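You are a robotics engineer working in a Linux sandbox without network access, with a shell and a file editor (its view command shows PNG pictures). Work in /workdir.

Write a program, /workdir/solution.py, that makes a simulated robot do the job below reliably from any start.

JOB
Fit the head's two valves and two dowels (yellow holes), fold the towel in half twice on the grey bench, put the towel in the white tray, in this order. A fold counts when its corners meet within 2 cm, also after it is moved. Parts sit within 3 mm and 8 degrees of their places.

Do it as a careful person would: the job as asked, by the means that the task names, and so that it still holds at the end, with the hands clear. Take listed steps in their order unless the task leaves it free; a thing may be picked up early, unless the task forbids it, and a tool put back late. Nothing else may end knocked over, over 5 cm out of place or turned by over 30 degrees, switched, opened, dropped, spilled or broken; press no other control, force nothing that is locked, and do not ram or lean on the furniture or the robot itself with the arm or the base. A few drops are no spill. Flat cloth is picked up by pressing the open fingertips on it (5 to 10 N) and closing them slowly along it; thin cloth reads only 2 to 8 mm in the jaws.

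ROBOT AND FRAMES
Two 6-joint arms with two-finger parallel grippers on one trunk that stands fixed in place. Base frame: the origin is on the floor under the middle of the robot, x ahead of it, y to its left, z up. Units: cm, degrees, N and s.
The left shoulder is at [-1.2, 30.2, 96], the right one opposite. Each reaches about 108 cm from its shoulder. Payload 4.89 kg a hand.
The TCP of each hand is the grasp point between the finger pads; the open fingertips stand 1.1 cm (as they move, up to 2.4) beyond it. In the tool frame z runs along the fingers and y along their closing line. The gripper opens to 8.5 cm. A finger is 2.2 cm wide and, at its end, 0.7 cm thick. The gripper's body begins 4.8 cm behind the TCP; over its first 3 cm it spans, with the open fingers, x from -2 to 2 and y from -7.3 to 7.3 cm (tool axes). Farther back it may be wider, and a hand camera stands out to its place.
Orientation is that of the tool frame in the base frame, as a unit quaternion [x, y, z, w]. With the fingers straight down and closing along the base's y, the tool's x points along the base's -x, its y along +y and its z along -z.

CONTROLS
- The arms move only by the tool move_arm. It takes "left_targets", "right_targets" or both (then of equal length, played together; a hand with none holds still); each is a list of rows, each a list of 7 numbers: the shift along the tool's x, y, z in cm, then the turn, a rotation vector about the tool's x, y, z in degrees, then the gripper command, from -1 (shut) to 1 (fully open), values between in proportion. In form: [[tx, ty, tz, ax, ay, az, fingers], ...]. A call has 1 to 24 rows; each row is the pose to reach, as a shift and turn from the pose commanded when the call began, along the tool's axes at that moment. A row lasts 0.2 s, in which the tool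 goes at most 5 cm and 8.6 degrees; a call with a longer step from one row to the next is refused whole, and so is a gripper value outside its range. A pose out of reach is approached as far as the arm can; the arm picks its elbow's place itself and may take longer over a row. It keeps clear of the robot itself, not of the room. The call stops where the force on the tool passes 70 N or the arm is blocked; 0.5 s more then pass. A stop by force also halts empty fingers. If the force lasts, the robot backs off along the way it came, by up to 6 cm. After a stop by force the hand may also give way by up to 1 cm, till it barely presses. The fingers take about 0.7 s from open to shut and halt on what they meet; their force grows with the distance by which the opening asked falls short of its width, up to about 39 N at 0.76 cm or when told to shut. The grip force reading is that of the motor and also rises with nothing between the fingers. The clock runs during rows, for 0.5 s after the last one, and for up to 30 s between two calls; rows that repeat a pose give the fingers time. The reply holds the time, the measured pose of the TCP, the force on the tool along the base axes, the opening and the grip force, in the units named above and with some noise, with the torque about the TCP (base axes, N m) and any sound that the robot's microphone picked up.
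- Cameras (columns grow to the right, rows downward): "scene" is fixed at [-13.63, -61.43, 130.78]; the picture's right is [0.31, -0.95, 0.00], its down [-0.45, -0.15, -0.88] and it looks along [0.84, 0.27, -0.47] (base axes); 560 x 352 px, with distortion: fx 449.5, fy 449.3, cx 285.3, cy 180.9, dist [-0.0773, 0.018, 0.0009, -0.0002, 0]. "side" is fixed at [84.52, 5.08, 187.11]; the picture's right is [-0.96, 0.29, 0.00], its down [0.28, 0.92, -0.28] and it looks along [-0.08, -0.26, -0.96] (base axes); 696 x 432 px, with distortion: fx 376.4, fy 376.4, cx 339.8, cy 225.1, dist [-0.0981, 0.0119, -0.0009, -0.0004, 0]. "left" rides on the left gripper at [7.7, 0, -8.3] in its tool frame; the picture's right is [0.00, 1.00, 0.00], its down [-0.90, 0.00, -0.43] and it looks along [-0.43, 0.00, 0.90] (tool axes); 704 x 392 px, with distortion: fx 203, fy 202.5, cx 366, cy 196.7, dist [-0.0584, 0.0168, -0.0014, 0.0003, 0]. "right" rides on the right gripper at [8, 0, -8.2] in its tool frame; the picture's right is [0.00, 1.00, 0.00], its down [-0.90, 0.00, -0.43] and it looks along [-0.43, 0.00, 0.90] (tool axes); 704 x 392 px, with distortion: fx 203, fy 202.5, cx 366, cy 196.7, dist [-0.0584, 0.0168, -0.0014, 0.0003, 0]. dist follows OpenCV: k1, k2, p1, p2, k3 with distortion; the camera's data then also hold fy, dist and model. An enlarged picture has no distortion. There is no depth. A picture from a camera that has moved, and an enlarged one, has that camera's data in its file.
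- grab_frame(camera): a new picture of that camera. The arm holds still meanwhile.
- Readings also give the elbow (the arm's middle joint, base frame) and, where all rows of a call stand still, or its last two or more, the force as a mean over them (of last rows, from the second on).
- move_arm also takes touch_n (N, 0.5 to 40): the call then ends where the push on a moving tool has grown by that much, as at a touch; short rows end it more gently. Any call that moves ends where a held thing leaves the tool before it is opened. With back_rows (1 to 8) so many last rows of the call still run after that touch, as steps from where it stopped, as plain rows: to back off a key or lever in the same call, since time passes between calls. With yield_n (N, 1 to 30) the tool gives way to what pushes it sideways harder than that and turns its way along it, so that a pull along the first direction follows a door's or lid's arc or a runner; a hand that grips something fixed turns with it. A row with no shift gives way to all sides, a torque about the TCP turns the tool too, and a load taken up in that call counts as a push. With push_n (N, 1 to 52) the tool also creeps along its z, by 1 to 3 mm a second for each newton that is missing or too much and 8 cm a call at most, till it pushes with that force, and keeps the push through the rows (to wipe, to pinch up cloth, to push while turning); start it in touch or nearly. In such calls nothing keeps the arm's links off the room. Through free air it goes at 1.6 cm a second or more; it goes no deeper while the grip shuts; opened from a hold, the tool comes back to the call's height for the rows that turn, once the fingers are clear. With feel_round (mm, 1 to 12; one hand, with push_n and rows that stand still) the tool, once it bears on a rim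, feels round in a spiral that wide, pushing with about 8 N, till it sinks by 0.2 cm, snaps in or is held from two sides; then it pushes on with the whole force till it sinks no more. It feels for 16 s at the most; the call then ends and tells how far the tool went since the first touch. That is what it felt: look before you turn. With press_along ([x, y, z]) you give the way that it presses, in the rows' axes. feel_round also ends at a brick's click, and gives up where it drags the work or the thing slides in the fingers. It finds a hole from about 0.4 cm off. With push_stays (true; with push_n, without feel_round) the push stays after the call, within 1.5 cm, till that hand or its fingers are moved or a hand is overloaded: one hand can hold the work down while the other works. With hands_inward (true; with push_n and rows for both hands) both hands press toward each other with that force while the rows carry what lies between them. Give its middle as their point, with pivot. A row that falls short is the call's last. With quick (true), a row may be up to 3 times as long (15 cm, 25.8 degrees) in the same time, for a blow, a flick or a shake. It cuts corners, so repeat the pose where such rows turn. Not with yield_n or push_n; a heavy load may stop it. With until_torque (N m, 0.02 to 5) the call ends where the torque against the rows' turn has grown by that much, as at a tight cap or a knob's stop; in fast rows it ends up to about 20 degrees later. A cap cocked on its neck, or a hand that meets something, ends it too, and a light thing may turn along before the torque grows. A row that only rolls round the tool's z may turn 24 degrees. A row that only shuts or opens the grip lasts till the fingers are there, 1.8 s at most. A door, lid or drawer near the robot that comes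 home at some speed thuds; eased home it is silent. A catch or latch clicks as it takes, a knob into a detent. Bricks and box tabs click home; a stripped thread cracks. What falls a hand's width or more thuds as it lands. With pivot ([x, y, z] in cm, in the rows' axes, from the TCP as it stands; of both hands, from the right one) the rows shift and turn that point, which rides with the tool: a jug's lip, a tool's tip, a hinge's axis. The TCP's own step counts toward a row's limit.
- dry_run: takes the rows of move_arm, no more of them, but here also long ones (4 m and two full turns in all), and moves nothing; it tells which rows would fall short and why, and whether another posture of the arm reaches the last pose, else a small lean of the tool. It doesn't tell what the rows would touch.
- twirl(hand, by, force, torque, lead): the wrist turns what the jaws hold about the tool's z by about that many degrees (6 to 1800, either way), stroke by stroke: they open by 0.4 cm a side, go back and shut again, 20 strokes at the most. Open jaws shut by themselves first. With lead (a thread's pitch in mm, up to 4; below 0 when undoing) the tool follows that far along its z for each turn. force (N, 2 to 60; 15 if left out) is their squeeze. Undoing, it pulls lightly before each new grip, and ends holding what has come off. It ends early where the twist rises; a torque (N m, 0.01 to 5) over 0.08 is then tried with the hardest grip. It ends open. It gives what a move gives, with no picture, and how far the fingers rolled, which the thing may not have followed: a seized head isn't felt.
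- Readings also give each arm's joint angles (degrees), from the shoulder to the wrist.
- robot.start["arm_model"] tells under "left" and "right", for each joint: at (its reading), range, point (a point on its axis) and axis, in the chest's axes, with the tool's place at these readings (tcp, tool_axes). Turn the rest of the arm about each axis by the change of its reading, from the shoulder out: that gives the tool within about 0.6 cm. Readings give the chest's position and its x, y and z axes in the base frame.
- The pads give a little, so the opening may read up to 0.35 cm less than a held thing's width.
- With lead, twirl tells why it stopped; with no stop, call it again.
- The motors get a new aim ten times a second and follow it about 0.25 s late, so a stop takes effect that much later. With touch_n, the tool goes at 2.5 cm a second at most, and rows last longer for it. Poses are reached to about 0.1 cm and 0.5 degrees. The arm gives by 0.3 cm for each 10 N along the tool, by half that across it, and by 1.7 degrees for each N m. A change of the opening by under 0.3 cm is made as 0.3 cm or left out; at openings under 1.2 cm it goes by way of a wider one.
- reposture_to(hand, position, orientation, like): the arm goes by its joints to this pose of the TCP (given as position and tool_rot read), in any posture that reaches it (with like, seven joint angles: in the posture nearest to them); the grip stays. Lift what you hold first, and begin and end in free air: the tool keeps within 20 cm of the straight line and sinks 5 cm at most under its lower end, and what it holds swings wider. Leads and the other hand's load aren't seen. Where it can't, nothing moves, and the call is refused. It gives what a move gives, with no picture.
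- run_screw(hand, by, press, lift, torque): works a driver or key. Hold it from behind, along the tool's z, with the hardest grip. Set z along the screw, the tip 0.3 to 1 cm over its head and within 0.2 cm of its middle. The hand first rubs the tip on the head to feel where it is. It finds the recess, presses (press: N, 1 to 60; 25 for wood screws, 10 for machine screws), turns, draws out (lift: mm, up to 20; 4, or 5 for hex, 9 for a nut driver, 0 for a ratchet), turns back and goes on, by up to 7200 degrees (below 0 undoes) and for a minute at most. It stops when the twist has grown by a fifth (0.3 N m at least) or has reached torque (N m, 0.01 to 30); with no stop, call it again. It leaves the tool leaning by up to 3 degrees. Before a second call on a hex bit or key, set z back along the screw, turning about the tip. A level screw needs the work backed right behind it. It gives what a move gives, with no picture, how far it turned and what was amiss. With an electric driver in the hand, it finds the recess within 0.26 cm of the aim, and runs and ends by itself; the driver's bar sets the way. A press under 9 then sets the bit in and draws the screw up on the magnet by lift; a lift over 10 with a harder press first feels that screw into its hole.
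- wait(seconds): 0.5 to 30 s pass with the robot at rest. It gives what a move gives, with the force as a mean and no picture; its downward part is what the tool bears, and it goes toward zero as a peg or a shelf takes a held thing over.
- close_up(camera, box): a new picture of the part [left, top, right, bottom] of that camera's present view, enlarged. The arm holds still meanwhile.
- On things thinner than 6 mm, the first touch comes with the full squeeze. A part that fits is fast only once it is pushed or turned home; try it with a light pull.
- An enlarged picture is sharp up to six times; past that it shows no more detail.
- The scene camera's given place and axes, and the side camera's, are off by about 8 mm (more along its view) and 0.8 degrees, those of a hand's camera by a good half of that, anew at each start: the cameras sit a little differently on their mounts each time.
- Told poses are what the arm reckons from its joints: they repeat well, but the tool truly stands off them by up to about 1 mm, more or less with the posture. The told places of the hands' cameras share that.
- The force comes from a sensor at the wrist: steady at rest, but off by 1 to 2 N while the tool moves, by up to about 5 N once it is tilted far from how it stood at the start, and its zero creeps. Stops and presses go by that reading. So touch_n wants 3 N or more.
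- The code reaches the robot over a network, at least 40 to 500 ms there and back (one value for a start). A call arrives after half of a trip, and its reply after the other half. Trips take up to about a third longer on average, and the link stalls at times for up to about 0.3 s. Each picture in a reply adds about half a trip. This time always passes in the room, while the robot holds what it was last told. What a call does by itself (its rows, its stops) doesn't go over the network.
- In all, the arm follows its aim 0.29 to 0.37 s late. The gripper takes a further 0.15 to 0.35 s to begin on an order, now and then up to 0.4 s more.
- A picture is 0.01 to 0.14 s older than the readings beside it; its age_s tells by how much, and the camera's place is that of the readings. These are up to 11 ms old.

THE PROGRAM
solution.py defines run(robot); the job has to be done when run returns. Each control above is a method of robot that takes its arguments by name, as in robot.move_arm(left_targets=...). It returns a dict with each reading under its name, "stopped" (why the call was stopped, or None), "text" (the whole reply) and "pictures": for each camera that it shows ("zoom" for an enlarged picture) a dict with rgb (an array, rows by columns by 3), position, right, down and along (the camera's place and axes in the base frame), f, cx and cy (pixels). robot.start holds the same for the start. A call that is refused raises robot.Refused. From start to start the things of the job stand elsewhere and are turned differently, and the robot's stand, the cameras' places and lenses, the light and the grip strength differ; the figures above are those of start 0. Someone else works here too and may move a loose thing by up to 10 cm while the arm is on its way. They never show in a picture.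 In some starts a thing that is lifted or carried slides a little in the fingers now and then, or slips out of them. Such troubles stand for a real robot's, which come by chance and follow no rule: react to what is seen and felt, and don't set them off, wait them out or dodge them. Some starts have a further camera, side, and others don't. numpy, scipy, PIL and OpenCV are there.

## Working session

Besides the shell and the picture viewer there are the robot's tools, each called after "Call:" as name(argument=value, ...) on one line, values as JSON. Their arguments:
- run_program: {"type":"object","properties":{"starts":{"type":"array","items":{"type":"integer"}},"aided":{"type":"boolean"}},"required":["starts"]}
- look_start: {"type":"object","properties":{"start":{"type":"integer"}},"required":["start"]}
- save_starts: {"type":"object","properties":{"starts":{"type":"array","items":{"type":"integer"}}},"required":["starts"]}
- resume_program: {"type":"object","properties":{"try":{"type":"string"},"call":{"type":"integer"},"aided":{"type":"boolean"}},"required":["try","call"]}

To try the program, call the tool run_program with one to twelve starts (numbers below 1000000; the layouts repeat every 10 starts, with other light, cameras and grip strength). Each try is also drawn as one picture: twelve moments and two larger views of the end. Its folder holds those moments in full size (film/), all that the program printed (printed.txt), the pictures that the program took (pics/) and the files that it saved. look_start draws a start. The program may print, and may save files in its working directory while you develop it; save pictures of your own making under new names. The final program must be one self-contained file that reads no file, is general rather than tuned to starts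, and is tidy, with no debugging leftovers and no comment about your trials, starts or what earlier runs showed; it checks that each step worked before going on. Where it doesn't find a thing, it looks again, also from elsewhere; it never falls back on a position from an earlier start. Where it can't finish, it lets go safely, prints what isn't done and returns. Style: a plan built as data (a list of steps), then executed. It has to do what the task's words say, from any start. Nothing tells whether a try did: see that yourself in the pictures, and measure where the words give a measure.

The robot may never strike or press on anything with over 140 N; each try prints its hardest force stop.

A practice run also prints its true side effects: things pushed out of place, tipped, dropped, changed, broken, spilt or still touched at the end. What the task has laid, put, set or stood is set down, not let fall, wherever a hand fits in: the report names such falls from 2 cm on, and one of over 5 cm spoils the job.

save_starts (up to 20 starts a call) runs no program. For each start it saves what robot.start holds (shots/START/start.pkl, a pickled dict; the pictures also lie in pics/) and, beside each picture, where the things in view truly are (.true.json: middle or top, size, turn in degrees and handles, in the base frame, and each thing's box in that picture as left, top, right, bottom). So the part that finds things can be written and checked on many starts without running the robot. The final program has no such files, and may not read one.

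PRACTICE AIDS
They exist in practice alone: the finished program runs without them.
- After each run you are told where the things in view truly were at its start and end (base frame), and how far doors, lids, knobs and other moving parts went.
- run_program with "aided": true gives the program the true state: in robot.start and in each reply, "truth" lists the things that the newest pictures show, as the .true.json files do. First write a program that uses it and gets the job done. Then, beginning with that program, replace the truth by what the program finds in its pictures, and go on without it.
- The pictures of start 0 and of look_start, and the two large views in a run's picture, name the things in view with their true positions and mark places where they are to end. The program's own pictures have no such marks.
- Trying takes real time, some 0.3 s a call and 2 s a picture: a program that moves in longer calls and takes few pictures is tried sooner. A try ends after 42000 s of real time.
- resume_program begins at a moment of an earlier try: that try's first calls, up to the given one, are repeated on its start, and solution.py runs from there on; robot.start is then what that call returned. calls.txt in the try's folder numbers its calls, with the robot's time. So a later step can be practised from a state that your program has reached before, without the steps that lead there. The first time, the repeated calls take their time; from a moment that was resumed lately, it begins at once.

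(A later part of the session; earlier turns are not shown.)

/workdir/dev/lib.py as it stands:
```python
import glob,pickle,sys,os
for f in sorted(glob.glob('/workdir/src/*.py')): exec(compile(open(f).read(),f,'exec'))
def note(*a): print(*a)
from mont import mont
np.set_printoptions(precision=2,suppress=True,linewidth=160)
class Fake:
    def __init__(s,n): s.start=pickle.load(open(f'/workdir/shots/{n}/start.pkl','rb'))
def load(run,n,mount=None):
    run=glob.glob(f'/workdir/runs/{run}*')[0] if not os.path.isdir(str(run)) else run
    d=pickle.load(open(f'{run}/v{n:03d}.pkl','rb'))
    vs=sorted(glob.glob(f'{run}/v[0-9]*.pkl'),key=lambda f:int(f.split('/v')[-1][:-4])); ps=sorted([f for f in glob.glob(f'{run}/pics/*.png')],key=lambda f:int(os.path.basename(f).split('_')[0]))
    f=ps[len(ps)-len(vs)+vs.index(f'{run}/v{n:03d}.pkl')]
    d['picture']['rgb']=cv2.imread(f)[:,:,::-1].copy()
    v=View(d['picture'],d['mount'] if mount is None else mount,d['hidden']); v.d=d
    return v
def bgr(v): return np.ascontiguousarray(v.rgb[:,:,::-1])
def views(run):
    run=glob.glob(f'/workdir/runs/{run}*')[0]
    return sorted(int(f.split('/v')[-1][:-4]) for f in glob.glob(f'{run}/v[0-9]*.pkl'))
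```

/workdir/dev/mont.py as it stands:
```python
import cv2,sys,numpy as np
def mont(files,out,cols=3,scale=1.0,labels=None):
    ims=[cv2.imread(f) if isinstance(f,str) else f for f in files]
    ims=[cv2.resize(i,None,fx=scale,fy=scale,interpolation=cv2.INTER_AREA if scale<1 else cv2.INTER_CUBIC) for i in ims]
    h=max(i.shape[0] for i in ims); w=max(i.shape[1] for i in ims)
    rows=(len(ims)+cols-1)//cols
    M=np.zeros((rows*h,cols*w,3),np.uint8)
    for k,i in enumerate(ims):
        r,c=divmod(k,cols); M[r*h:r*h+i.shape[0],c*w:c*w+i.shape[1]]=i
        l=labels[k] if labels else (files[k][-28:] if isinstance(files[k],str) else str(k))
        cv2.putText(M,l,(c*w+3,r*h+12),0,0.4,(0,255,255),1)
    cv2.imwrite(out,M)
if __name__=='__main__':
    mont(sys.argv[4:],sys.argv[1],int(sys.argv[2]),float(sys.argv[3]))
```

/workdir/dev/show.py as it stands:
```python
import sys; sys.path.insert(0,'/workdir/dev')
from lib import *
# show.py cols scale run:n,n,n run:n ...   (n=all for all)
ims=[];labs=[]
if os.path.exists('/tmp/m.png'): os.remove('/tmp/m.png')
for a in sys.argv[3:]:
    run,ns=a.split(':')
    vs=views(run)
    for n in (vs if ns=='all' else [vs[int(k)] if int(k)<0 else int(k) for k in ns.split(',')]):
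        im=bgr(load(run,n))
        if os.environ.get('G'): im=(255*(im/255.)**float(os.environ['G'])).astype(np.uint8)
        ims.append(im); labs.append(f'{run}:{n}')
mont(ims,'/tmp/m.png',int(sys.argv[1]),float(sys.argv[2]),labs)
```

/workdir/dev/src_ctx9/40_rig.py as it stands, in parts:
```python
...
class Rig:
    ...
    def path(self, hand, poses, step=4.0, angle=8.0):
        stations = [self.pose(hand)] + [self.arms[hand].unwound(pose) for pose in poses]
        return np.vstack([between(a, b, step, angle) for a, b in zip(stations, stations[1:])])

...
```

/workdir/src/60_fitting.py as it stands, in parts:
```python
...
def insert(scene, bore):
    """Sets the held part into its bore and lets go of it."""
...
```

Call:
run_program(starts=[82,83,84,85,86,87,88,89,90,91,92,93], aided=true)

```text
start 82: the program ran to its end; ended at 936 s after 449 calls; force stops 0; side effects: none; picture: runs/091_start82/film.png
truly, at the start (base frame, cm): scraped cylinder head middle [67.6, -44.4, 78.0], turned 116.0 degrees; big lapped valve middle [80.9, -67.0, 73.8], turned -42.0 degrees; small lapped valve middle [57.9, -70.1, 73.4], turned 103.0 degrees; dowel sleeve middle [69.0, -61.5, 77.6], turned -89.0 degrees; dowel sleeve middle [69.1, -64.9, 77.6], turned -89.0 degrees; towel middle [80.0, -12.6, 75.0], its own corners [[78.7, -17.0, 73.1], [86.2, -21.5, 74.8], [89.7, -5.8, 73.1], [68.3, 0.0, 73.1]], 33% lying open; grey bench top [83.4, -28.8, 73.0], turned -90.0 degrees; white tray top [95.7, -53.8, 73.4], turned -90.0 degrees
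truly, at the end (base frame, cm): scraped cylinder head middle [67.6, -44.4, 78.0], turned 115.0 degrees; big lapped valve middle [67.4, -43.9, 77.7], turned -69.0 degrees; small lapped valve middle [70.3, -42.8, 77.7], turned 114.0 degrees; dowel sleeve middle [71.0, -39.5, 83.2], turned -165.0 degrees; towel middle [95.3, -53.3, 73.8], its own corners [[102.7, -43.5, 74.1], [102.4, -43.4, 73.5], [103.2, -43.9, 73.8], [102.8, -43.7, 73.9]], 26% lying open; grey bench top [83.4, -28.8, 73.0], turned -90.0 degrees; white tray top [95.7, -53.8, 73.4], turned -90.0 degrees; valve block middle [73.8, -63.1, 75.2], turned -89.0 degrees

start 83: the program ran to its end; ended at 1125 s after 527 calls; force stops 0; side effects: none; picture: runs/091_start83/film.png
truly, at the start (base frame, cm): scraped cylinder head middle [72.7, -37.9, 78.0], turned -70.0 degrees; big lapped valve middle [72.6, -72.2, 73.8], turned -55.0 degrees; small lapped valve middle [71.4, -58.5, 73.7], turned 133.0 degrees; dowel sleeve middle [61.5, -53.4, 77.6], turned -90.0 degrees; dowel sleeve middle [61.5, -56.8, 77.6], turned -90.0 degrees; towel middle [77.8, -14.3, 74.7], its own corners [[75.9, -19.8, 73.1], [87.4, -20.1, 76.1], [87.9, -2.1, 73.5], [63.0, -10.3, 73.1]], 34% lying open; grey bench top [83.4, -28.8, 73.0], turned -90.0 degrees; white tray top [95.7, -53.8, 73.4], turned -90.0 degrees; valve block middle [66.3, -55.1, 75.2], turned -90.0 degrees
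truly, at the end (base frame, cm): scraped cylinder head middle [72.7, -37.8, 78.0], turned -70.0 degrees; big lapped valve middle [72.8, -38.3, 77.7], turned 121.0 degrees; small lapped valve middle [69.9, -39.2, 77.7], turned 159.0 degrees; dowel sleeve middle [68.8, -42.4, 83.2], turned -150.0 degrees; dowel sleeve middle [74.0, -34.9, 83.2], turned -82.0 degrees; towel middle [95.2, -54.0, 73.7], its own corners [[101.8, -43.6, 74.2], [102.3, -44.3, 73.5], [102.3, -44.3, 73.7], [102.6, -43.8, 73.9]], 26% lying open; grey bench top [83.4, -28.8, 73.0], turned -90.0 degrees; white tray top [95.7, -53.8, 73.4], turned -90.0 degrees; valve block middle [66.3, -55.1, 75.2], turned -90.0 degrees
set the first valve into its guide: the right hand did not arrive (stopped in row 17 (right hand): the held thing left the tool; the commanded pose is now the measured one)
set the first valve into its guide: the right hand did not arrive (stopped in row 5 (right hand): the held thing left the tool; the commanded pose is now the measured one)
spread the towel: the fingers missed the towel

start 84: the program ran to its end; ended at 948 s after 450 calls; force stops 0; side effects: none; picture: runs/091_start84/film.png
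truly, at the start (base frame, cm): scraped cylinder head middle [68.7, -32.7, 78.0], turned 25.0 degrees; big lapped valve middle [78.5, -69.7, 73.8], turned 129.0 degrees; small lapped valve middle [70.9, -66.8, 73.7], turned -114.0 degrees; dowel sleeve middle [66.5, -54.1, 77.6], turned -72.0 degrees; dowel sleeve middle [67.5, -57.3, 77.6], turned -72.0 degrees; towel middle [80.1, -4.1, 75.0], its own corners [[80.7, -8.8, 73.1], [91.7, -9.0, 76.1], [86.3, 2.3, 73.1], [65.4, 0.1, 73.1]], 32% lying open; grey bench top [83.5, -28.8, 73.0], turned -90.0 degrees; white tray top [96.7, -55.9, 73.4], turned -91.0 degrees; valve block middle [71.6, -54.3, 75.2], turned -72.0 degrees
truly, at the end (base frame, cm): scraped cylinder head middle [68.6, -32.5, 78.0], turned 24.0 degrees; big lapped valve middle [69.1, -32.3, 77.8], turned -162.0 degrees; small lapped valve middle [70.2, -35.1, 77.7], turned -41.0 degrees; dowel sleeve middle [73.4, -36.0, 83.2], turned -9.0 degrees; dowel sleeve middle [65.5, -31.3, 83.2], turned 55.0 degrees; towel middle [96.3, -55.7, 73.7], its own corners [[103.4, -45.7, 74.0], [103.8, -46.2, 73.5], [103.9, -46.2, 73.7], [104.2, -46.1, 73.9]], 26% lying open; grey bench top [83.5, -28.8, 73.0], turned -90.0 degrees; white tray top [96.7, -55.9, 73.4], turned -91.0 degrees; valve block middle [71.6, -54.2, 75.2], turned -73.0 degrees
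spread the towel: the fingers missed the towel

start 85: the program ran to its end; ended at 950 s after 414 calls; force stops 0; side effects: none; picture: runs/091_start85/film.png
truly, at the start (base frame, cm): scraped cylinder head middle [75.7, -48.3, 78.0], turned -90.0 degrees; big lapped valve middle [60.9, -47.3, 73.8], turned -162.0 degrees; small lapped valve middle [92.4, -68.5, 73.7], turned -175.0 degrees; dowel sleeve middle [64.6, -63.1, 77.6], turned -101.0 degrees; dowel sleeve middle [63.9, -66.5, 77.6], turned -101.0 degrees; towel middle [83.0, -3.6, 74.7], its own corners [[80.9, -6.7, 73.1], [88.9, -13.1, 75.4], [98.5, -2.0, 73.2], [74.7, 9.6, 73.1]], 31% lying open; grey bench top [83.4, -28.8, 73.0], turned -90.0 degrees; white tray top [95.9, -47.5, 73.4], turned -90.0 degrees; valve block middle [69.0, -65.7, 75.2], turned -101.0 degrees
truly, at the end (base frame, cm): scraped cylinder head middle [75.9, -48.4, 78.0], turned -91.0 degrees; big lapped valve middle [75.8, -49.0, 77.7], turned 63.0 degrees; small lapped valve middle [72.8, -48.7, 77.7], turned -72.0 degrees; dowel sleeve middle [70.6, -51.3, 83.2], turned 130.0 degrees; dowel sleeve middle [78.2, -46.2, 83.2], turned -164.0 degrees; towel middle [95.0, -46.8, 73.8], its own corners [[101.7, -36.8, 73.9], [101.2, -36.7, 73.5], [102.5, -37.0, 73.7], [102.4, -37.0, 73.8]], 27% lying open; grey bench top [83.4, -28.8, 73.0], turned -90.0 degrees; white tray top [95.9, -47.5, 73.4], turned -90.0 degrees; valve block middle [69.0, -65.7, 75.2], turned -101.0 degrees

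start 86: the program ran to its end; ended at 829 s after 427 calls; force stops 0; side effects: none; picture: runs/091_start86/film.png
truly, at the start (base frame, cm): scraped cylinder head middle [70.4, -42.0, 78.0], turned -14.0 degrees; big lapped valve middle [76.3, -59.1, 73.8], turned -70.0 degrees; small lapped valve middle [62.7, -59.8, 73.7], turned 86.0 degrees; dowel sleeve middle [68.7, -65.1, 77.6], turned -93.0 degrees; dowel sleeve middle [68.5, -68.5, 77.6], turned -93.0 degrees; towel middle [76.1, -12.8, 74.9], its own corners [[75.7, -16.2, 73.1], [83.9, -20.7, 75.8], [84.2, -5.9, 73.1], [63.2, -5.2, 73.1]], 29% lying open; grey bench top [83.4, -28.8, 73.0], turned -90.0 degrees; white tray top [94.6, -52.8, 73.4], turned -91.0 degrees; valve block middle [73.4, -67.1, 75.2], turned -93.0 degrees
truly, at the end (base frame, cm): scraped cylinder head middle [70.2, -35.2, 78.0], turned -16.0 degrees; big lapped valve middle [95.2, -36.3, 74.9], turned 156.0 degrees; small lapped valve middle [69.7, -38.3, 77.7], turned -42.0 degrees; dowel sleeve middle [68.7, -65.1, 77.6], turned -93.0 degrees; dowel sleeve middle [68.5, -68.5, 77.6], turned -93.0 degrees; towel middle [76.1, -12.8, 74.9], its own corners [[75.7, -16.2, 73.1], [83.9, -20.7, 75.8], [84.2, -5.9, 73.1], [63.2, -5.2, 73.1]], 29% lying open; grey bench top [83.4, -28.8, 73.0], turned -90.0 degrees; white tray top [94.6, -52.8, 73.4], turned -91.0 degrees; valve block middle [73.4, -67.1, 75.2], turned -93.0 degrees
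set the second valve into its guide: the right hand did not arrive (stopped in row 11 (right hand): the held thing left the tool; the commanded pose is now the measured one)
set the second valve into its guide: the big valve has moved
set the second valve into its guide: no part is where one seemed to be
set the second valve into its guide: no part is where one seemed to be
set the second valve into its guide: the big valve has moved
set the second valve into its guide: no part is where one seemed to be
set the second valve into its guide: no part is where one seemed to be
set the second valve into its guide: no part is where one seemed to be
set the second valve into its guide: no part is where one seemed to be
not done: set the second valve into its guide
not done: press the second valve home
not done: set the first dowel into its hole
not done: press the first dowel home
not done: set the second dowel into its hole
not done: press the second dowel home
not done: make room for the towel
not done: spread the towel
not done: fold the towel in half
not done: fold the towel in half again
not done: put the towel in the tray

start 87: the program ran to its end; ended at 787 s after 430 calls; force stops 0; side effects: none; picture: runs/091_start87/film.png
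truly, at the start (base frame, cm): scraped cylinder head middle [69.0, -36.9, 78.0], turned 57.0 degrees; big lapped valve middle [82.4, -61.4, 73.8], turned 4.0 degrees; small lapped valve middle [69.1, -55.0, 73.7], turned -34.0 degrees; dowel sleeve middle [64.0, -64.8, 77.6], turned -79.0 degrees; dowel sleeve middle [64.6, -68.1, 77.6], turned -79.0 degrees; towel middle [85.4, -5.6, 74.7], its own corners [[84.4, -10.0, 73.1], [90.6, -15.5, 75.3], [91.8, -2.9, 73.4], [73.1, 5.1, 73.1]], 33% lying open; grey bench top [83.4, -28.8, 73.0], turned -90.0 degrees; white tray top [97.1, -55.2, 73.4], turned -90.0 degrees; valve block middle [69.0, -65.6, 75.2], turned -79.0 degrees
truly, at the end (base frame, cm): scraped cylinder head middle [69.0, -36.9, 78.0], turned 57.0 degrees; big lapped valve middle [69.3, -36.5, 77.8], turned -95.0 degrees; small lapped valve middle [71.8, -38.3, 77.7], turned -84.0 degrees; dowel sleeve middle [77.8, -56.8, 73.4], turned -93.0 degrees; dowel sleeve middle [75.0, -37.3, 83.2], turned -57.0 degrees; towel middle [85.4, -5.6, 74.7], its own corners [[84.4, -10.0, 73.1], [90.6, -15.5, 75.3], [91.8, -2.9, 73.4], [73.1, 5.1, 73.1]], 33% lying open; grey bench top [83.4, -28.8, 73.0], turned -90.0 degrees; white tray top [97.1, -55.2, 73.4], turned -90.0 degrees; valve block middle [69.0, -65.6, 75.2], turned -79.0 degrees
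set the first valve into its guide: the right hand did not arrive (stopped in row 8 (right hand): the held thing left the tool; the commanded pose is now the measured one)
set the second valve into its guide: the right hand did not arrive (stopped in row 10 (right hand): the held thing left the tool; the commanded pose is now the measured one)
set the first dowel into its hole: the right hand did not arrive (stopped in row 8 (right hand): the held thing left the tool; the commanded pose is now the measured one)
set the second dowel into its hole: the hand has no room at the dowel
set the second dowel into its hole: the hand has no room at the dowel
set the second dowel into its hole: the hand has no room at the dowel
set the second dowel into its hole: the hand has no room at the dowel
set the second dowel into its hole: the hand has no room at the dowel
set the second dowel into its hole: the hand has no room at the dowel
not done: set the second dowel into its hole
not done: press the second dowel home
not done: make room for the towel
not done: spread the towel
not done: fold the towel in half
not done: fold the towel in half again
not done: put the towel in the tray

start 88: the program ran to its end; ended at 1171 s after 461 calls; force stops 0; side effects: none; picture: runs/091_start88/film.png
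truly, at the start (base frame, cm): scraped cylinder head middle [71.2, -43.4, 78.0], turned -162.0 degrees; big lapped valve middle [63.7, -71.4, 73.8], turned 120.0 degrees; small lapped valve middle [57.3, -61.9, 73.3], turned 70.0 degrees; dowel sleeve middle [71.7, -60.0, 77.6], turned -95.0 degrees; dowel sleeve middle [71.4, -63.4, 77.6], turned -95.0 degrees; towel middle [72.9, -8.4, 74.8], its own corners [[71.3, -12.4, 73.1], [81.4, -16.8, 75.7], [85.6, -1.4, 73.1], [61.6, 1.9, 73.1]], 33% lying open; grey bench top [83.4, -28.8, 73.0], turned -90.0 degrees; white tray top [96.8, -51.6, 73.4], turned -92.0 degrees; valve block middle [76.3, -62.2, 75.2], turned -95.0 degrees
truly, at the end (base frame, cm): scraped cylinder head middle [71.1, -43.2, 78.0], turned -164.0 degrees; big lapped valve middle [70.6, -43.3, 77.7], turned -4.0 degrees; small lapped valve middle [69.9, -40.3, 77.7], turned -87.0 degrees; dowel sleeve middle [73.8, -44.8, 83.2], turned -85.0 degrees; dowel sleeve middle [66.9, -39.0, 83.2], turned -95.0 degrees; towel middle [96.1, -51.4, 73.8], its own corners [[103.5, -41.6, 74.0], [103.0, -41.8, 73.5], [104.2, -41.9, 73.8], [103.6, -41.8, 73.9]], 26% lying open; grey bench top [83.4, -28.8, 73.0], turned -90.0 degrees; white tray top [96.8, -51.6, 73.4], turned -92.0 degrees; valve block middle [76.3, -62.2, 75.2], turned -95.0 degrees

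start 89: the program ran to its end; ended at 894 s after 424 calls; force stops 0; side effects: none; picture: runs/091_start89/film.png
truly, at the start (base frame, cm): scraped cylinder head middle [68.0, -43.0, 78.0], turned 64.0 degrees; big lapped valve middle [67.8, -70.5, 73.8], turned -82.0 degrees; small lapped valve middle [78.0, -64.7, 73.7], turned 173.0 degrees; dowel sleeve middle [64.4, -61.2, 77.6], turned -82.0 degrees; dowel sleeve middle [64.8, -64.6, 77.6], turned -82.0 degrees; towel middle [79.3, -6.9, 74.7], its own corners [[78.3, -9.4, 73.1], [84.6, -16.0, 75.9], [92.5, -3.9, 73.1], [70.6, 5.3, 73.1]], 31% lying open; grey bench top [83.5, -28.8, 73.0], turned -90.0 degrees; white tray top [96.1, -48.6, 73.4], turned -89.0 degrees; valve block middle [69.3, -62.3, 75.2], turned -82.0 degrees
truly, at the end (base frame, cm): scraped cylinder head middle [72.7, -36.4, 78.0], turned 61.0 degrees; big lapped valve middle [73.1, -35.9, 77.8], turned -152.0 degrees; small lapped valve middle [75.6, -37.6, 77.7], turned 30.0 degrees; dowel sleeve middle [78.7, -36.3, 83.2], turned -90.0 degrees; dowel sleeve middle [69.6, -37.2, 83.2], turned 42.0 degrees; towel middle [95.4, -48.2, 73.8], its own corners [[102.3, -38.1, 74.1], [101.6, -38.2, 73.5], [103.2, -38.5, 73.9], [102.7, -38.4, 74.0]], 26% lying open; grey bench top [83.5, -28.8, 73.0], turned -90.0 degrees; white tray top [96.1, -48.6, 73.4], turned -89.0 degrees; valve block middle [69.3, -62.3, 75.2], turned -82.0 degrees

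start 90: the program ran to its end; ended at 998 s after 458 calls; force stops 0; side effects: none; picture: runs/091_start90/film.png
truly, at the start (base frame, cm): scraped cylinder head middle [69.5, -38.2, 78.0], turned -144.0 degrees; big lapped valve middle [66.7, -69.8, 73.8], turned 112.0 degrees; small lapped valve middle [75.7, -69.7, 73.7], turned 166.0 degrees; dowel sleeve middle [63.4, -57.9, 77.6], turned -94.0 degrees; dowel sleeve middle [63.1, -61.3, 77.6], turned -94.0 degrees; towel middle [84.3, -5.0, 74.8], its own corners [[82.3, -8.0, 73.1], [85.6, -15.5, 75.6], [96.4, -8.4, 73.1], [78.0, 8.6, 73.1]], 30% lying open; grey bench top [83.5, -28.8, 73.0], turned -90.0 degrees; white tray top [96.5, -58.4, 73.4], turned -89.0 degrees; valve block middle [68.0, -59.9, 75.2], turned -94.0 degrees
truly, at the end (base frame, cm): scraped cylinder head middle [69.5, -37.8, 78.0], turned -147.0 degrees; big lapped valve middle [69.0, -38.1, 77.7], turned 7.0 degrees; small lapped valve middle [67.5, -35.5, 77.7], turned -150.0 degrees; dowel sleeve middle [72.7, -38.5, 83.2], turned -67.0 degrees; dowel sleeve middle [64.2, -35.1, 83.2], turned -55.0 degrees; towel middle [95.8, -58.1, 73.7], its own corners [[102.6, -48.0, 74.0], [102.7, -48.1, 73.5], [103.0, -48.3, 73.6], [103.1, -48.2, 74.0]], 26% lying open; grey bench top [83.5, -28.8, 73.0], turned -90.0 degrees; white tray top [96.5, -58.4, 73.4], turned -89.0 degrees; valve block middle [68.1, -59.9, 75.2], turned -94.0 degrees
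spread the towel: the fingers missed the towel

start 91: the program ran to its end; ended at 586 s after 329 calls; force stops 0; side effects: none; picture: runs/091_start91/film.png
truly, at the start (base frame, cm): scraped cylinder head middle [69.0, -43.2, 78.0], turned 30.0 degrees; big lapped valve middle [77.9, -66.5, 73.8], turned 117.0 degrees; small lapped valve middle [64.7, -70.2, 73.7], turned 1.0 degrees; dowel sleeve middle [63.5, -61.9, 77.6], turned -124.0 degrees; dowel sleeve middle [61.6, -64.7, 77.6], turned -124.0 degrees; towel middle [80.6, -11.6, 74.8], its own corners [[75.5, -13.7, 73.1], [86.4, -21.8, 76.5], [88.4, -14.0, 73.1], [75.3, 2.6, 73.1]], 31% lying open; grey bench top [83.4, -28.8, 73.0], turned -90.0 degrees; white tray top [96.6, -51.7, 73.4], turned -88.0 degrees; valve block middle [66.5, -66.1, 75.2], turned -124.0 degrees
truly, at the end (base frame, cm): scraped cylinder head middle [69.3, -35.1, 78.0], turned 31.0 degrees; big lapped valve middle [69.8, -34.9, 77.7], turned -47.0 degrees; small lapped valve middle [64.7, -70.2, 73.7], turned 1.0 degrees; dowel sleeve middle [63.5, -61.9, 77.6], turned -124.0 degrees; dowel sleeve middle [61.6, -64.7, 77.6], turned -124.0 degrees; towel middle [80.6, -11.6, 74.8], its own corners [[75.5, -13.7, 73.1], [86.4, -21.8, 76.5], [88.4, -14.0, 73.1], [75.3, 2.6, 73.1]], 31% lying open; grey bench top [83.4, -28.8, 73.0], turned -90.0 degrees; white tray top [96.6, -51.7, 73.4], turned -88.0 degrees; valve block middle [66.5, -66.1, 75.2], turned -124.0 degrees
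set the first valve into its guide: the hand has no room at the big valve
set the second valve into its guide: the hand has no room at the small valve
set the second valve into its guide: the hand has no room at the small valve
set the second valve into its guide: the hand has no room at the small valve
set the second valve into its guide: the hand has no room at the small valve
set the second valve into its guide: the hand has no room at the small valve
set the second valve into its guide: the hand has no room at the small valve
set the second valve into its guide: the hand has no room at the small valve
set the second valve into its guide: the hand has no room at the small valve
set the second valve into its guide: the hand has no room at the small valve
not done: set the second valve into its guide
not done: press the second valve home
not done: set the first dowel into its hole
not done: press the first dowel home
not done: set the second dowel into its hole
not done: press the second dowel home
not done: make room for the towel
not done: spread the towel
not done: fold the towel in half
not done: fold the towel in half again
not done: put the towel in the tray

start 92: the program ran to its end; ended at 895 s after 451 calls; force stops 0; side effects: none; picture: runs/091_start92/film.png
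truly, at the start (base frame, cm): scraped cylinder head middle [67.6, -44.4, 78.0], turned 116.0 degrees; big lapped valve middle [80.9, -67.0, 73.8], turned -42.0 degrees; small lapped valve middle [57.9, -70.1, 73.4], turned 103.0 degrees; dowel sleeve middle [69.0, -61.5, 77.6], turned -89.0 degrees; dowel sleeve middle [69.1, -64.9, 77.6], turned -89.0 degrees; towel middle [80.0, -12.6, 75.0], its own corners [[78.7, -17.0, 73.1], [86.2, -21.5, 74.8], [89.7, -5.8, 73.1], [68.3, 0.0, 73.1]], 33% lying open; grey bench top [83.4, -28.8, 73.0], turned -90.0 degrees; white tray top [95.7, -53.8, 73.4], turned -90.0 degrees
truly, at the end (base frame, cm): scraped cylinder head middle [67.7, -44.5, 78.0], turned 116.0 degrees; big lapped valve middle [67.5, -43.9, 77.7], turned -60.0 degrees; small lapped valve middle [70.3, -42.8, 77.7], turned 115.0 degrees; dowel sleeve middle [71.0, -39.6, 83.2], turned -131.0 degrees; towel middle [95.3, -53.2, 73.8], its own corners [[102.4, -43.2, 74.1], [102.3, -43.3, 73.5], [102.9, -43.7, 73.9], [102.5, -43.3, 73.9]], 26% lying open; grey bench top [83.4, -28.8, 73.0], turned -90.0 degrees; white tray top [95.7, -53.8, 73.4], turned -90.0 degrees; valve block middle [73.8, -63.1, 75.2], turned -89.0 degrees

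start 93: the program ran to its end; ended at 582 s after 344 calls; force stops 0; side effects: none; picture: runs/091_start93/film.png
truly, at the start (base frame, cm): scraped cylinder head middle [72.7, -37.9, 78.0], turned -70.0 degrees; big lapped valve middle [72.6, -72.2, 73.8], turned -55.0 degrees; small lapped valve middle [71.4, -58.5, 73.7], turned 133.0 degrees; dowel sleeve middle [61.5, -53.4, 77.6], turned -90.0 degrees; dowel sleeve middle [61.5, -56.8, 77.6], turned -90.0 degrees; towel middle [77.8, -14.3, 74.7], its own corners [[75.9, -19.8, 73.1], [87.4, -20.1, 76.1], [87.9, -2.1, 73.5], [63.0, -10.3, 73.1]], 34% lying open; grey bench top [83.4, -28.8, 73.0], turned -90.0 degrees; white tray top [95.7, -53.8, 73.4], turned -90.0 degrees; valve block middle [66.3, -55.1, 75.2], turned -90.0 degrees
truly, at the end (base frame, cm): scraped cylinder head middle [69.0, -42.2, 78.0], turned -71.0 degrees; big lapped valve middle [69.1, -42.7, 77.7], turned 126.0 degrees; small lapped valve middle [66.2, -43.5, 77.8], turned 2.0 degrees; dowel sleeve middle [61.5, -53.4, 77.6], turned -90.0 degrees; dowel sleeve middle [65.1, -46.7, 83.2], turned -60.0 degrees; towel middle [77.8, -14.3, 74.7], its own corners [[75.9, -19.8, 73.1], [87.4, -20.1, 76.1], [87.9, -2.1, 73.5], [63.0, -10.3, 73.1]], 34% lying open; grey bench top [83.4, -28.8, 73.0], turned -90.0 degrees; white tray top [95.7, -53.8, 73.4], turned -90.0 degrees; valve block middle [66.3, -55.1, 75.2], turned -90.0 degrees
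set the second dowel into its hole: no part is where one seemed to be
set the second dowel into its hole: no part is where one seemed to be
set the second dowel into its hole: no part is where one seemed to be
set the second dowel into its hole: no part is where one seemed to be
set the second dowel into its hole: no part is where one seemed to be
set the second dowel into its hole: the fingers missed the dowel
not done: set the second dowel into its hole
not done: press the second dowel home
not done: make room for the towel
not done: spread the towel
not done: fold the towel in half
not done: fold the towel in half again
not done: put the towel in the tray
```

```bash
cd /workdir; grep -vE "TOWEL|guess" runs/091_start91/log.txt | grep -E "STEP|close|hold|SETB|drawn|laid|calib" | cut -c1-170 | head -40; grep -hE " hold " runs/084_start[78]1/log.txt runs/079_start61/log.txt | cut -c1-120; cat src/54_parts.py
```

```text
1 2s STEP set the first valve into its guide
15 21s calibrated 12 [65.95, -42.38, 74.17, -46.24, 0.1, 0.16, -0.08, 0.43, -0.12, 0.3] [0.08, 0.24]
33 53s close big valve < small [0.11, -0.25, 0.12] tilt 83 82 > 0.45
38 60s hold inf None
38 60s SETBACK Setback('the hand has no room at the big valve') 
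39 63s STEP set the first valve into its guide
56 92s close big valve < big l [0.03, -0.02, 0.02] tilt 82 82 > 0.62
61 99s hold 0.89 [55, 8, 2.9, 1]
81 159s STEP press the first valve home
97 183s STEP set the second valve into its guide
115 214s close small valve < small [-0.01, -0.05, 0.02] tilt 83 83 > 0.58
120 220s hold inf None
120 220s SETBACK Setback('the hand has no room at the small valve') 
121 223s STEP set the second valve into its guide
139 255s close small valve < small [0.21, -0.14, 0.02] tilt 83 83 > 0.41
144 261s hold inf None
144 261s SETBACK Setback('the hand has no room at the small valve') 
145 264s STEP set the second valve into its guide
149 274s drawn [0.0, 1.0, 0.0] [70.48, -37.78, 82.47, 0.0, -0.32, -90.0] [0.1, -5.2, 2.3]
171 311s close small valve < small [-0.04, -0.05, 0.02] tilt 83 83 > 0.59
176 316s hold inf None
176 316s SETBACK Setback('the hand has no room at the small valve') 
177 319s STEP set the second valve into its guide
194 348s close small valve < small [-0.01, -0.05, 0.02] tilt 83 83 > 0.56
199 354s hold inf None
199 354s SETBACK Setback('the hand has no room at the small valve') 
200 357s STEP set the second valve into its guide
204 366s drawn [0.0, 1.0, 0.0] [70.57, -34.39, 82.5, 0.41, 0.08, -90.0] [0.3, -5.9, 2.7]
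226 406s close small valve < small [-0.01, -0.06, 0.02] tilt 83 83 > 0.56
231 412s hold inf None
231 412s SETBACK Setback('the hand has no room at the small valve') 
232 415s STEP set the second valve into its guide
249 446s close small valve < small [-0.02, -0.05, 0.02] tilt 83 83 > 0.57
254 453s hold inf None
254 453s SETBACK Setback('the hand has no room at the small valve') 
255 456s STEP set the second valve into its guide
273 489s close small valve < small [0.19, -0.24, 0.02] tilt 83 83 > 0.45
278 496s hold inf None
278 496s SETBACK Setback('the hand has no room at the small valve') 
279 499s STEP set the second valve into its guide
38 64s hold 12.54 [118, -20, 1.74, -1]
41 76s hold 13.22 [118, -16, 1.74, -1]
67 123s hold 0.88 [55, 8, 2.9, 1]
134 273s hold 15.3 [112, -16, 1.86, -1]
161 332s hold 14.21 [118, -16, 1.74, -1]
188 399s hold 0.46 [55, 0, 2.75, 1]
235 489s hold 0.6 [0, 180, 0.35, 1]
291 581s hold 0.89 [8, 120, 0.25, 1]
38 65s hold 0.88 [55, 8, 2.9, 1]
94 187s hold 13.38 [118, -16, 1.74, -1]
116 242s hold 0.46 [55, 0, 2.75, 1]
170 344s hold 0.62 [0, 180, 0.35, 1]
226 439s hold 0.89 [8, 120, 0.25, 1]
38 66s hold 0.89 [55, 8, 2.75, 1]
41 76s hold 0.89 [55, 8, 2.9, 1]
99 194s hold 14.35 [118, -16, 1.74, -1]
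121 250s hold 0.46 [55, 0, 2.75, 1]
172 348s hold 0.64 [0, 180, 0.35, 1]
228 441s hold 0.9 [8, 120, 0.25, 1]
# ---------------------------------------------------------------- finding valves and dowels

Kind = namedtuple("Kind", "name length top_radius radius shank sunk")
BIG_VALVE = Kind("big valve", 7.8, 1.365, 0.275, 1.5, 5.15)
SMALL_VALVE = Kind("small valve", 7.8, 1.165, 0.275, 1.35, 5.2)
DOWEL = Kind("dowel", 2.0, 0.45, 0.45, 0.1, 0.8)
VALVES = (BIG_VALVE, SMALL_VALVE)


class Part:
    """A valve or a dowel: the middle of its upper end and the way from there to its tip."""

    def __init__(self, kind, top, axis):
        self.kind, self.top, self.axis = kind, np.asarray(top, float), unit(axis)
        self.middle, self.tip = self.at(kind.length / 2), self.at(kind.length)

    @classmethod
    def lying(cls, kind, place, yaw, level=BENCH):
        """The part as it rests on its side, on its tip or on the bench's front edge."""
        way = heading(yaw)
        borne = np.clip((place[0] - BENCH_LOW[0] - 0.2) / max(-way[0], 1e-3), 3.0, 7.7)
        slope = (kind.top_radius - kind.radius) / borne
        return cls(kind, at_height(place, level + kind.top_radius), way - slope * UP)

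    @classmethod
    def standing(cls, kind, place, level=BENCH):
        """The part as it stands on end, a valve on its face."""
        if kind in VALVES:
            return cls(kind, at_height(place, level), UP)
        return cls(kind, at_height(place, level + kind.length), -UP)

    def at(self, depth):
        return self.top + np.multiply.outer(depth, self.axis)

    def carried(self, start, end):
        """The part after the hand that holds it has gone from one pose to another."""
        change = axes_of(end) @ axes_of(start).T
        return Part(self.kind, end[:3] + change @ (self.top - start[:3]), change @ self.axis)

    def across(self, eye):
        side = unit(cross(self.axis, self.middle - eye))
        return side, cross(side, self.axis)

    def spheres(self):
        kind, (side, far) = self.kind, self.across(self.middle + [1.0, 2.0, 9.0])
        ring = circle(np.zeros(3), kind.top_radius - kind.radius, 10)[:, :2] @ [side, far]
        points = np.vstack([self.at(np.arange(0.3, kind.length, 0.6)), self.at(0.2) + ring])
        return np.c_[points, np.full(len(points), kind.radius)]

    def edges(self, eye):
        """For the shank, the top and the tip, points on the edges that show from the eye and their directions."""
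        kind, (side, far) = self.kind, self.across(eye)
        shank = self.at(np.linspace(kind.shank, kind.length - 0.2, 10))
        outward, around = COMPASS @ [side, far], COMPASS @ [far, -side]
        end = slice(3, 10) if (self.tip - eye) @ self.axis < 0 else slice(15, 22)
        return [(np.vstack([shank + kind.radius * side, shank - kind.radius * side]), self.axis),
                (self.at(0.02) + kind.top_radius * outward, around),
                (self.tip + 0.95 * kind.radius * outward[end], around[end])]


COMPASS = circle(np.zeros(3), 1.0, 24)[:, :2]


def edge_field(shade, sigma, free):
    """For each pixel the cosine and sine of twice its gradient's angle, faded where it is weak, and whether it counts."""
    right, down = (cv2.Sobel(shade, -1, *order) * (sigma / 8) for order in ((1, 0), (0, 1)))
    weight = free / ((right ** 2 + down ** 2).mean(axis=2) + 0.015 ** 2)
    return np.dstack([(right ** 2 - down ** 2).mean(axis=2) * weight, (2 * right * down).mean(axis=2) * weight, free])


class Edges:
    """The edges in some views, at a blur in cm as seen at a place; weights tell how much a thing's edges count."""

    def __init__(self, views, place, blur, weights=(1.0, 1.0, 0.2)):
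        self.views, self.weights, self.fields = views, weights, []
        for view in views:
            sigma = max(0.8, blur * view.focal[0] / length(place - view.place))
            self.fields.append(edge_field(np.log(view.smooth(sigma) + 12), sigma, view.open_part()))

    def agreement(self, thing):
        """How well each of a thing's edges shows, from -1 to 1."""
        sums = []
        for view, field in zip(self.views, self.fields):
            edges = thing.edges(view.place)
            points = np.vstack([points for points, _ in edges])
            x, y = (view.project(np.vstack([points + 0.02 * way for points, way in edges])) - view.project(points)).T
            values = view.sample(field, points)
            match = (values[:, 0] * (y * y - x * x) - values[:, 1] * 2 * x * y) / (x * x + y * y + 1e-12)
            firsts = np.cumsum([0] + [len(points) for points, _ in edges[:-1]])
            sums.append(np.add.reduceat([match, values[:, 2] + 0.3 / len(self.views)], firsts, axis=1))
        return np.divide(*np.sum(sums, axis=0))

    def score(self, thing):
        agreement = self.agreement(thing)
        weights = np.ones(len(agreement)) if self.weights is None else np.array(self.weights)
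        return (2 * np.average(agreement, weights=weights) + agreement[weights >= 1].min()) / 3

    def fit(self, make, start, steps):
        values, score = climb(lambda values: self.score(make(values)), start, steps)
        return make(values), score

    def fit_lying(self, part, step):
        level = part.top[2] - part.kind.top_radius
        return self.fit(lambda values: Part.lying(part.kind, values, values[2], level),
                        (*part.top[:2], bearing(part.axis)), (step, step, 120 * step / part.kind.length))

    def fit_standing(self, part, step):
        return self.fit(lambda values: Part(part.kind, at_height(values, part.top[2]), part.axis),
                        part.top[:2], (step, step))


def charted_edges(views, z):
    """A chart of the bench, and the edges that the views show on it at this height."""
    chart, field = Chart(BENCH_LOW - [6, 2], BENCH_HIGH, 8), np.zeros(3)
    for view in views:
        shade = chart.draw(view, np.log(view.smooth(0.6) + 12), z)
        free = ndimage.binary_erosion(chart.draw(view, view.open_part(), z) > 0.99, iterations=2)
        field = field + edge_field(cv2.GaussianBlur(shade, (0, 0), 0.6), 1.0, free)
    return chart, (field[..., :2] / (field[..., 2:] + 0.7)).astype(np.float32)


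def filtered(image, kernel):
    return cv2.filter2D(image.astype(np.float32), -1, kernel, borderType=cv2.BORDER_CONSTANT)


def peaks(chart, values, support, apart, count):
    """The cells, on the support if there is one, that have the highest values and lie this far apart."""
    values, cells = values.copy(), []
    if support:
        values[support.distance(at_height(chart.places, BENCH + 0.2)) > 0] = 0
    while len(cells) < count and values.max() > 0.1:
        cells.append(np.unravel_index(values.argmax(), values.shape))
        values[np.linalg.norm(chart.places - chart.places[cells[-1]], axis=-1) < apart] = 0
    return cells


def shanks(views, kind, level, support):
    """The middles and bearings of pairs of edges on a level surface that look like the shank of this kind."""
    chart, field = charted_edges(views, level + 0.6)
    offsets, span = Chart((-9, -9), (9.1, 9.1), chart.scale).places, 0.85 * (kind.length - kind.shank)
    answers, yaws = [], np.arange(0, 180, 4.0)
    for yaw in yaws:
        match = field @ heading(-2 * yaw)[:2]
        along, off = np.abs(offsets @ heading(yaw)[:2]), offsets @ heading(yaw + 90)[:2]
        course = (along < span / 2) - 0.6 * (np.abs(along - span / 2 - 2.5 - span / 4) < span / 4)
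        lines = [np.exp(-((off - side * 0.9 * kind.radius) / 0.12) ** 2) * course for side in (-1, 1)]
        answers.append(np.minimum(*(filtered(match, line / line.clip(0).sum()) for line in lines)))
    return [(chart.places[cell], yaws[np.argmax([answer[cell] for answer in answers])])
            for cell in peaks(chart, np.max(answers, axis=0), support, 0.6 * span, 24)]


def rims(views, kind, level, support):
    """The middles of round edges that look like the rim of a part of this kind that stands on a level surface."""
    chart, field = charted_edges(views, Part.standing(kind, BENCH_LOW, level).top[2])
    x, y = np.moveaxis(Chart((-2, -2), (2.1, 2.1), chart.scale).places, -1, 0)
    ring, twice = np.exp(-((np.hypot(x, y) - kind.top_radius) / 0.2) ** 2), 2 * np.arctan2(y, x)
    answer = filtered(field[..., 1], ring * np.sin(twice)) - filtered(field[..., 0], ring * np.cos(twice))
    return [chart.places[cell] for cell in peaks(chart, answer / ring.sum(), support, 2.0, 10)]


def find_parts(views, kind, level, support=None):
    """The parts like this kind that may lie or stand on a level surface, with their scores, best first."""
    edges = Edges(views, at_height((BENCH_LOW + BENCH_HIGH) / 2, level), 0.1)
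    found = [edges.fit_standing(Part.standing(kind, middle, level), 0.2) for middle in rims(views, kind, level, support)]
    for (middle, yaw), flip in itertools.product(shanks(views, kind, level, support), (0, 180)):
        guesses = [Part.lying(kind, middle - share * kind.length * heading(yaw + flip)[:2], yaw + flip, level)
                   for share in np.arange(0.3, 0.9, 0.03)]
        found.append(edges.fit_lying(max(guesses, key=edges.score), 0.2))
    distinct = []
    for part, score in sorted(found, key=lambda fit: -fit[1]):
        if (np.all((BENCH_LOW + 0.3 < part.top[:2]) & (part.top[:2] < BENCH_HIGH - 0.3))
                and all(Spheres(other.spheres()).distance(part.spheres()[:, :3]).min() > 0.1 for other, _ in distinct)):
            distinct.append((part, score))
    return distinct
```

```bash
cd /workdir && for s in 86 87 93; do echo == $s; grep -vE "TOWEL" runs/091_start$s/log.txt | sed -n "/STEP set the second $( [ $s = 86 ] && echo valve || echo dowel)/,\$p" | grep -E "STEP|close|hold|SETB|drawn|laid|calib|last|guess" | cut -c1-130 | head -32; done
```

```text
== 86
93 167s STEP set the second valve into its guide
106 184s guess big valve < big l [-0.11, -0.11, 0.02] tilt 82 82 > 0.5
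106 184s guess big valve < big l [22.74, -7.67, 0.02] tilt 82 82 > 0.32
106 184s guess big valve < big l [28.9, -15.42, 0.02] tilt 82 82 > 0.25
106 184s guess big valve < big l [-4.48, 4.58, 0.02] tilt 82 82 > 0.19
110 196s close big valve < big l [0.01, 0.01, 0.02] tilt 82 82 > 0.69
111 196s hold 11.47 [124, 8, 3.62, 1]
114 205s last big valve < big l [0.06, 0.03, 0.02] tilt 82 82 > 0.43
120 219s SETBACK Setback('the right hand did not arrive (stopped in row 11 (right hand): the held thing left the tool; the command
121 220s STEP set the second valve into its guide
134 238s guess big valve < dowel [26.48, -1.7, -3.78] tilt 0 82 > 0.32
134 238s guess big valve < big l [9.33, -30.96, -1.08] tilt 65 82 > 0.27
134 238s guess big valve < big l [-0.32, -0.24, -1.08] tilt 65 82 > 0.26
134 238s guess big valve < big l [6.55, -31.03, -1.08] tilt 65 82 > 0.21
139 253s close big valve < dowel [26.43, -1.35, -3.78] tilt 0 82 > 0.15
143 258s close big valve < big l [8.12, -30.73, -1.08] tilt 65 82 > 0.23
147 264s close big valve < big l [0.28, -0.32, -1.08] tilt 65 82 > 0.42
148 264s hold 10.98 [82, 0, 4.46, 1]
150 267s last big valve < big l [0.42, -0.27, -1.08] tilt 65 82 > 0.17
150 267s SETBACK Setback('the big valve has moved') 
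151 268s STEP set the second valve into its guide
164 286s guess big valve < dowel [27.33, -1.7, -3.78] tilt 0 82 > 0.33
164 286s guess big valve < big l [9.11, -31.09, -1.08] tilt 65 82 > 0.29
164 286s guess big valve < big l [0.06, -0.12, -1.08] tilt 65 82 > 0.26
164 286s guess big valve < dowel [18.83, -1.85, -3.78] tilt 0 82 > 0.19
169 300s close big valve < dowel [26.61, -1.31, -3.78] tilt 0 82 > 0.08
174 308s close big valve < big l [10.23, -30.54, -1.08] tilt 65 82 > 0.28
178 314s close big valve < big l [0.17, 0.58, -1.08] tilt 65 82 > 0.21
182 324s close big valve < big l [6.31, -3.41, -0.68] tilt 65 82 > 0.21
187 332s close big valve < big l [9.08, -26.87, -0.68] tilt 65 82 > 0.2
187 332s SETBACK Setback('no part is where one seemed to be') 
188 344s STEP set the second valve into its guide
== 87
308 571s STEP set the second dowel into its hole
321 592s guess dowel < dowel [-0.15, 0.19, 0.05] tilt 90 90 > 0.34
321 592s guess dowel < dowel [-6.18, 6.54, 0.05] tilt 90 90 > 0.28
321 592s guess dowel < dowel [-11.04, -13.6, 0.05] tilt 90 90 > 0.23
321 592s guess dowel < dowel [-10.04, -13.45, 0.05] tilt 90 90 > 0.22
325 604s close dowel < dowel [-0.09, -0.01, 0.05] tilt 90 90 > 0.66
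326 604s hold inf None
326 604s SETBACK Setback('the hand has no room at the dowel') 
327 608s STEP set the second dowel into its hole
340 625s guess dowel < dowel [-0.09, 0.2, 0.05] tilt 90 90 > 0.32
340 625s guess dowel < dowel [-10.69, -13.67, 0.05] tilt 90 90 > 0.25
340 625s guess dowel < dowel [-10.01, -13.56, 0.05] tilt 90 90 > 0.23
340 625s guess dowel < big l [-7.57, 25.76, -3.8] tilt 0 0 > 0.19
344 638s close dowel < dowel [-0.08, -0.02, 0.05] tilt 90 90 > 0.66
345 638s hold inf None
345 638s SETBACK Setback('the hand has no room at the dowel') 
346 640s STEP set the second dowel into its hole
359 659s guess dowel < dowel [-6.79, 7.63, 0.05] tilt 90 90 > 0.41
359 659s guess dowel < dowel [-0.11, 0.18, 0.05] tilt 90 90 > 0.31
359 659s guess dowel < dowel [-10.96, -13.7, 0.05] tilt 90 90 > 0.23
359 659s guess dowel < dowel [-9.63, -13.35, 0.05] tilt 90 90 > 0.23
363 672s close dowel < dowel [-7.06, 7.49, 0.05] tilt 90 90 > 0.12
367 678s close dowel < dowel [-0.09, 0.01, 0.05] tilt 90 90 > 0.65
368 678s hold inf None
368 678s SETBACK Setback('the hand has no room at the dowel') 
369 680s STEP set the second dowel into its hole
382 699s guess dowel < dowel [-0.11, 0.23, 0.05] tilt 90 90 > 0.33
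382 699s guess dowel < big l [0.68, 9.73, -4.35] tilt 0 90 > 0.32
382 699s guess dowel < dowel [-6.39, 7.02, 0.05] tilt 90 90 > 0.27
382 699s guess dowel < dowel [-11.1, -13.58, 0.05] tilt 90 90 > 0.27
386 711s close dowel < dowel [-0.06, -0.01, 0.05] tilt 90 90 > 0.66
387 711s hold inf None
== 93
218 384s STEP set the second dowel into its hole
235 407s close dowel < dowel [0.36, -2.96, 0.0] tilt 0 0 > 0.18
235 407s SETBACK Setback('no part is where one seemed to be') 
236 408s STEP set the second dowel into its hole
253 431s close dowel < dowel [0.38, -2.94, 0.0] tilt 0 0 > 0.19
253 431s SETBACK Setback('no part is where one seemed to be') 
254 432s STEP set the second dowel into its hole
271 455s close dowel < dowel [0.36, -2.58, 0.0] tilt 0 0 > 0.13
271 455s SETBACK Setback('no part is where one seemed to be') 
272 457s STEP set the second dowel into its hole
289 480s close dowel < dowel [0.44, -2.77, 0.0] tilt 0 0 > 0.15
289 480s SETBACK Setback('no part is where one seemed to be') 
290 482s STEP set the second dowel into its hole
307 507s close dowel < dowel [0.4, -3.02, 0.0] tilt 0 0 > 0.21
307 507s SETBACK Setback('no part is where one seemed to be') 
308 509s STEP set the second dowel into its hole
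321 528s guess dowel < big l [10.45, -1.55, -3.7] tilt 0 0 > 0.31
321 528s guess dowel < big l [37.21, 24.13, -3.7] tilt 0 0 > 0.17
321 528s guess dowel < big l [-7.38, 31.92, -3.7] tilt 0 0 > 0.15
321 528s guess dowel < dowel [8.08, -20.54, -4.15] tilt 0 90 > 0.15
326 541s close dowel < big l [10.38, -1.72, -3.7] tilt 0 0 > 0.15
330 561s close dowel < dowel [0.15, 0.96, 6.43] tilt 0 0 > 0.28
334 566s close dowel < dowel [-0.07, 0.17, 0.83] tilt 1 0 > 0.44
335 566s hold 1.22 [0, 180, 0.35, 1]
337 570s last dowel < dowel [-0.28, 0.07, 0.83] tilt 1 0 > 0.43
340 576s SETBACK Setback('the fingers missed the dowel') 
```

```bash
cd /workdir && python3 - <<'E'
import sys; sys.path.insert(0,'/workdir/dev')
from lib import *
print([n for n in views('091_start93') if 218<n<236],[n for n in views('091_start86') if 110<n<151])
E
G=0.7 python3 dev/show.py 3 0.65 091_start93:220,222,224,230,233,235 091_start86:145,147,150 091_start91:113,115 091_start87:325
```

```text
[220, 222, 224, 226, 228, 230, 231, 233, 235] [111, 114, 118, 123, 125, 127, 129, 131, 133, 134, 136, 139, 141, 143, 145, 147, 148, 150]Traceback (most recent call last):
  File "/workdir/dev/show.py", line 10, in <module>
    im=bgr(load(run,n))
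           ~~~~^^^^^^^
  File "/workdir/dev/lib.py", line 10, in load
    d=pickle.load(open(f'{run}/v{n:03d}.pkl','rb'))
                  ~~~~^^^^^^^^^^^^^^^^^^^^^^^^^^^^
FileNotFoundError: [Errno 2] No such file or directory: '/workdir/runs/091_start91/v113.pkl'
```

View /tmp/m.png

```text
The path /tmp/m.png does not exist. Please provide a valid path.
```

```bash
cd /workdir && G=0.7 python3 dev/show.py 3 0.65 091_start93:220,222,224,230,233,235 091_start86:145,147,150 091_start91:115 091_start87:325
```

```text
(no output)
```

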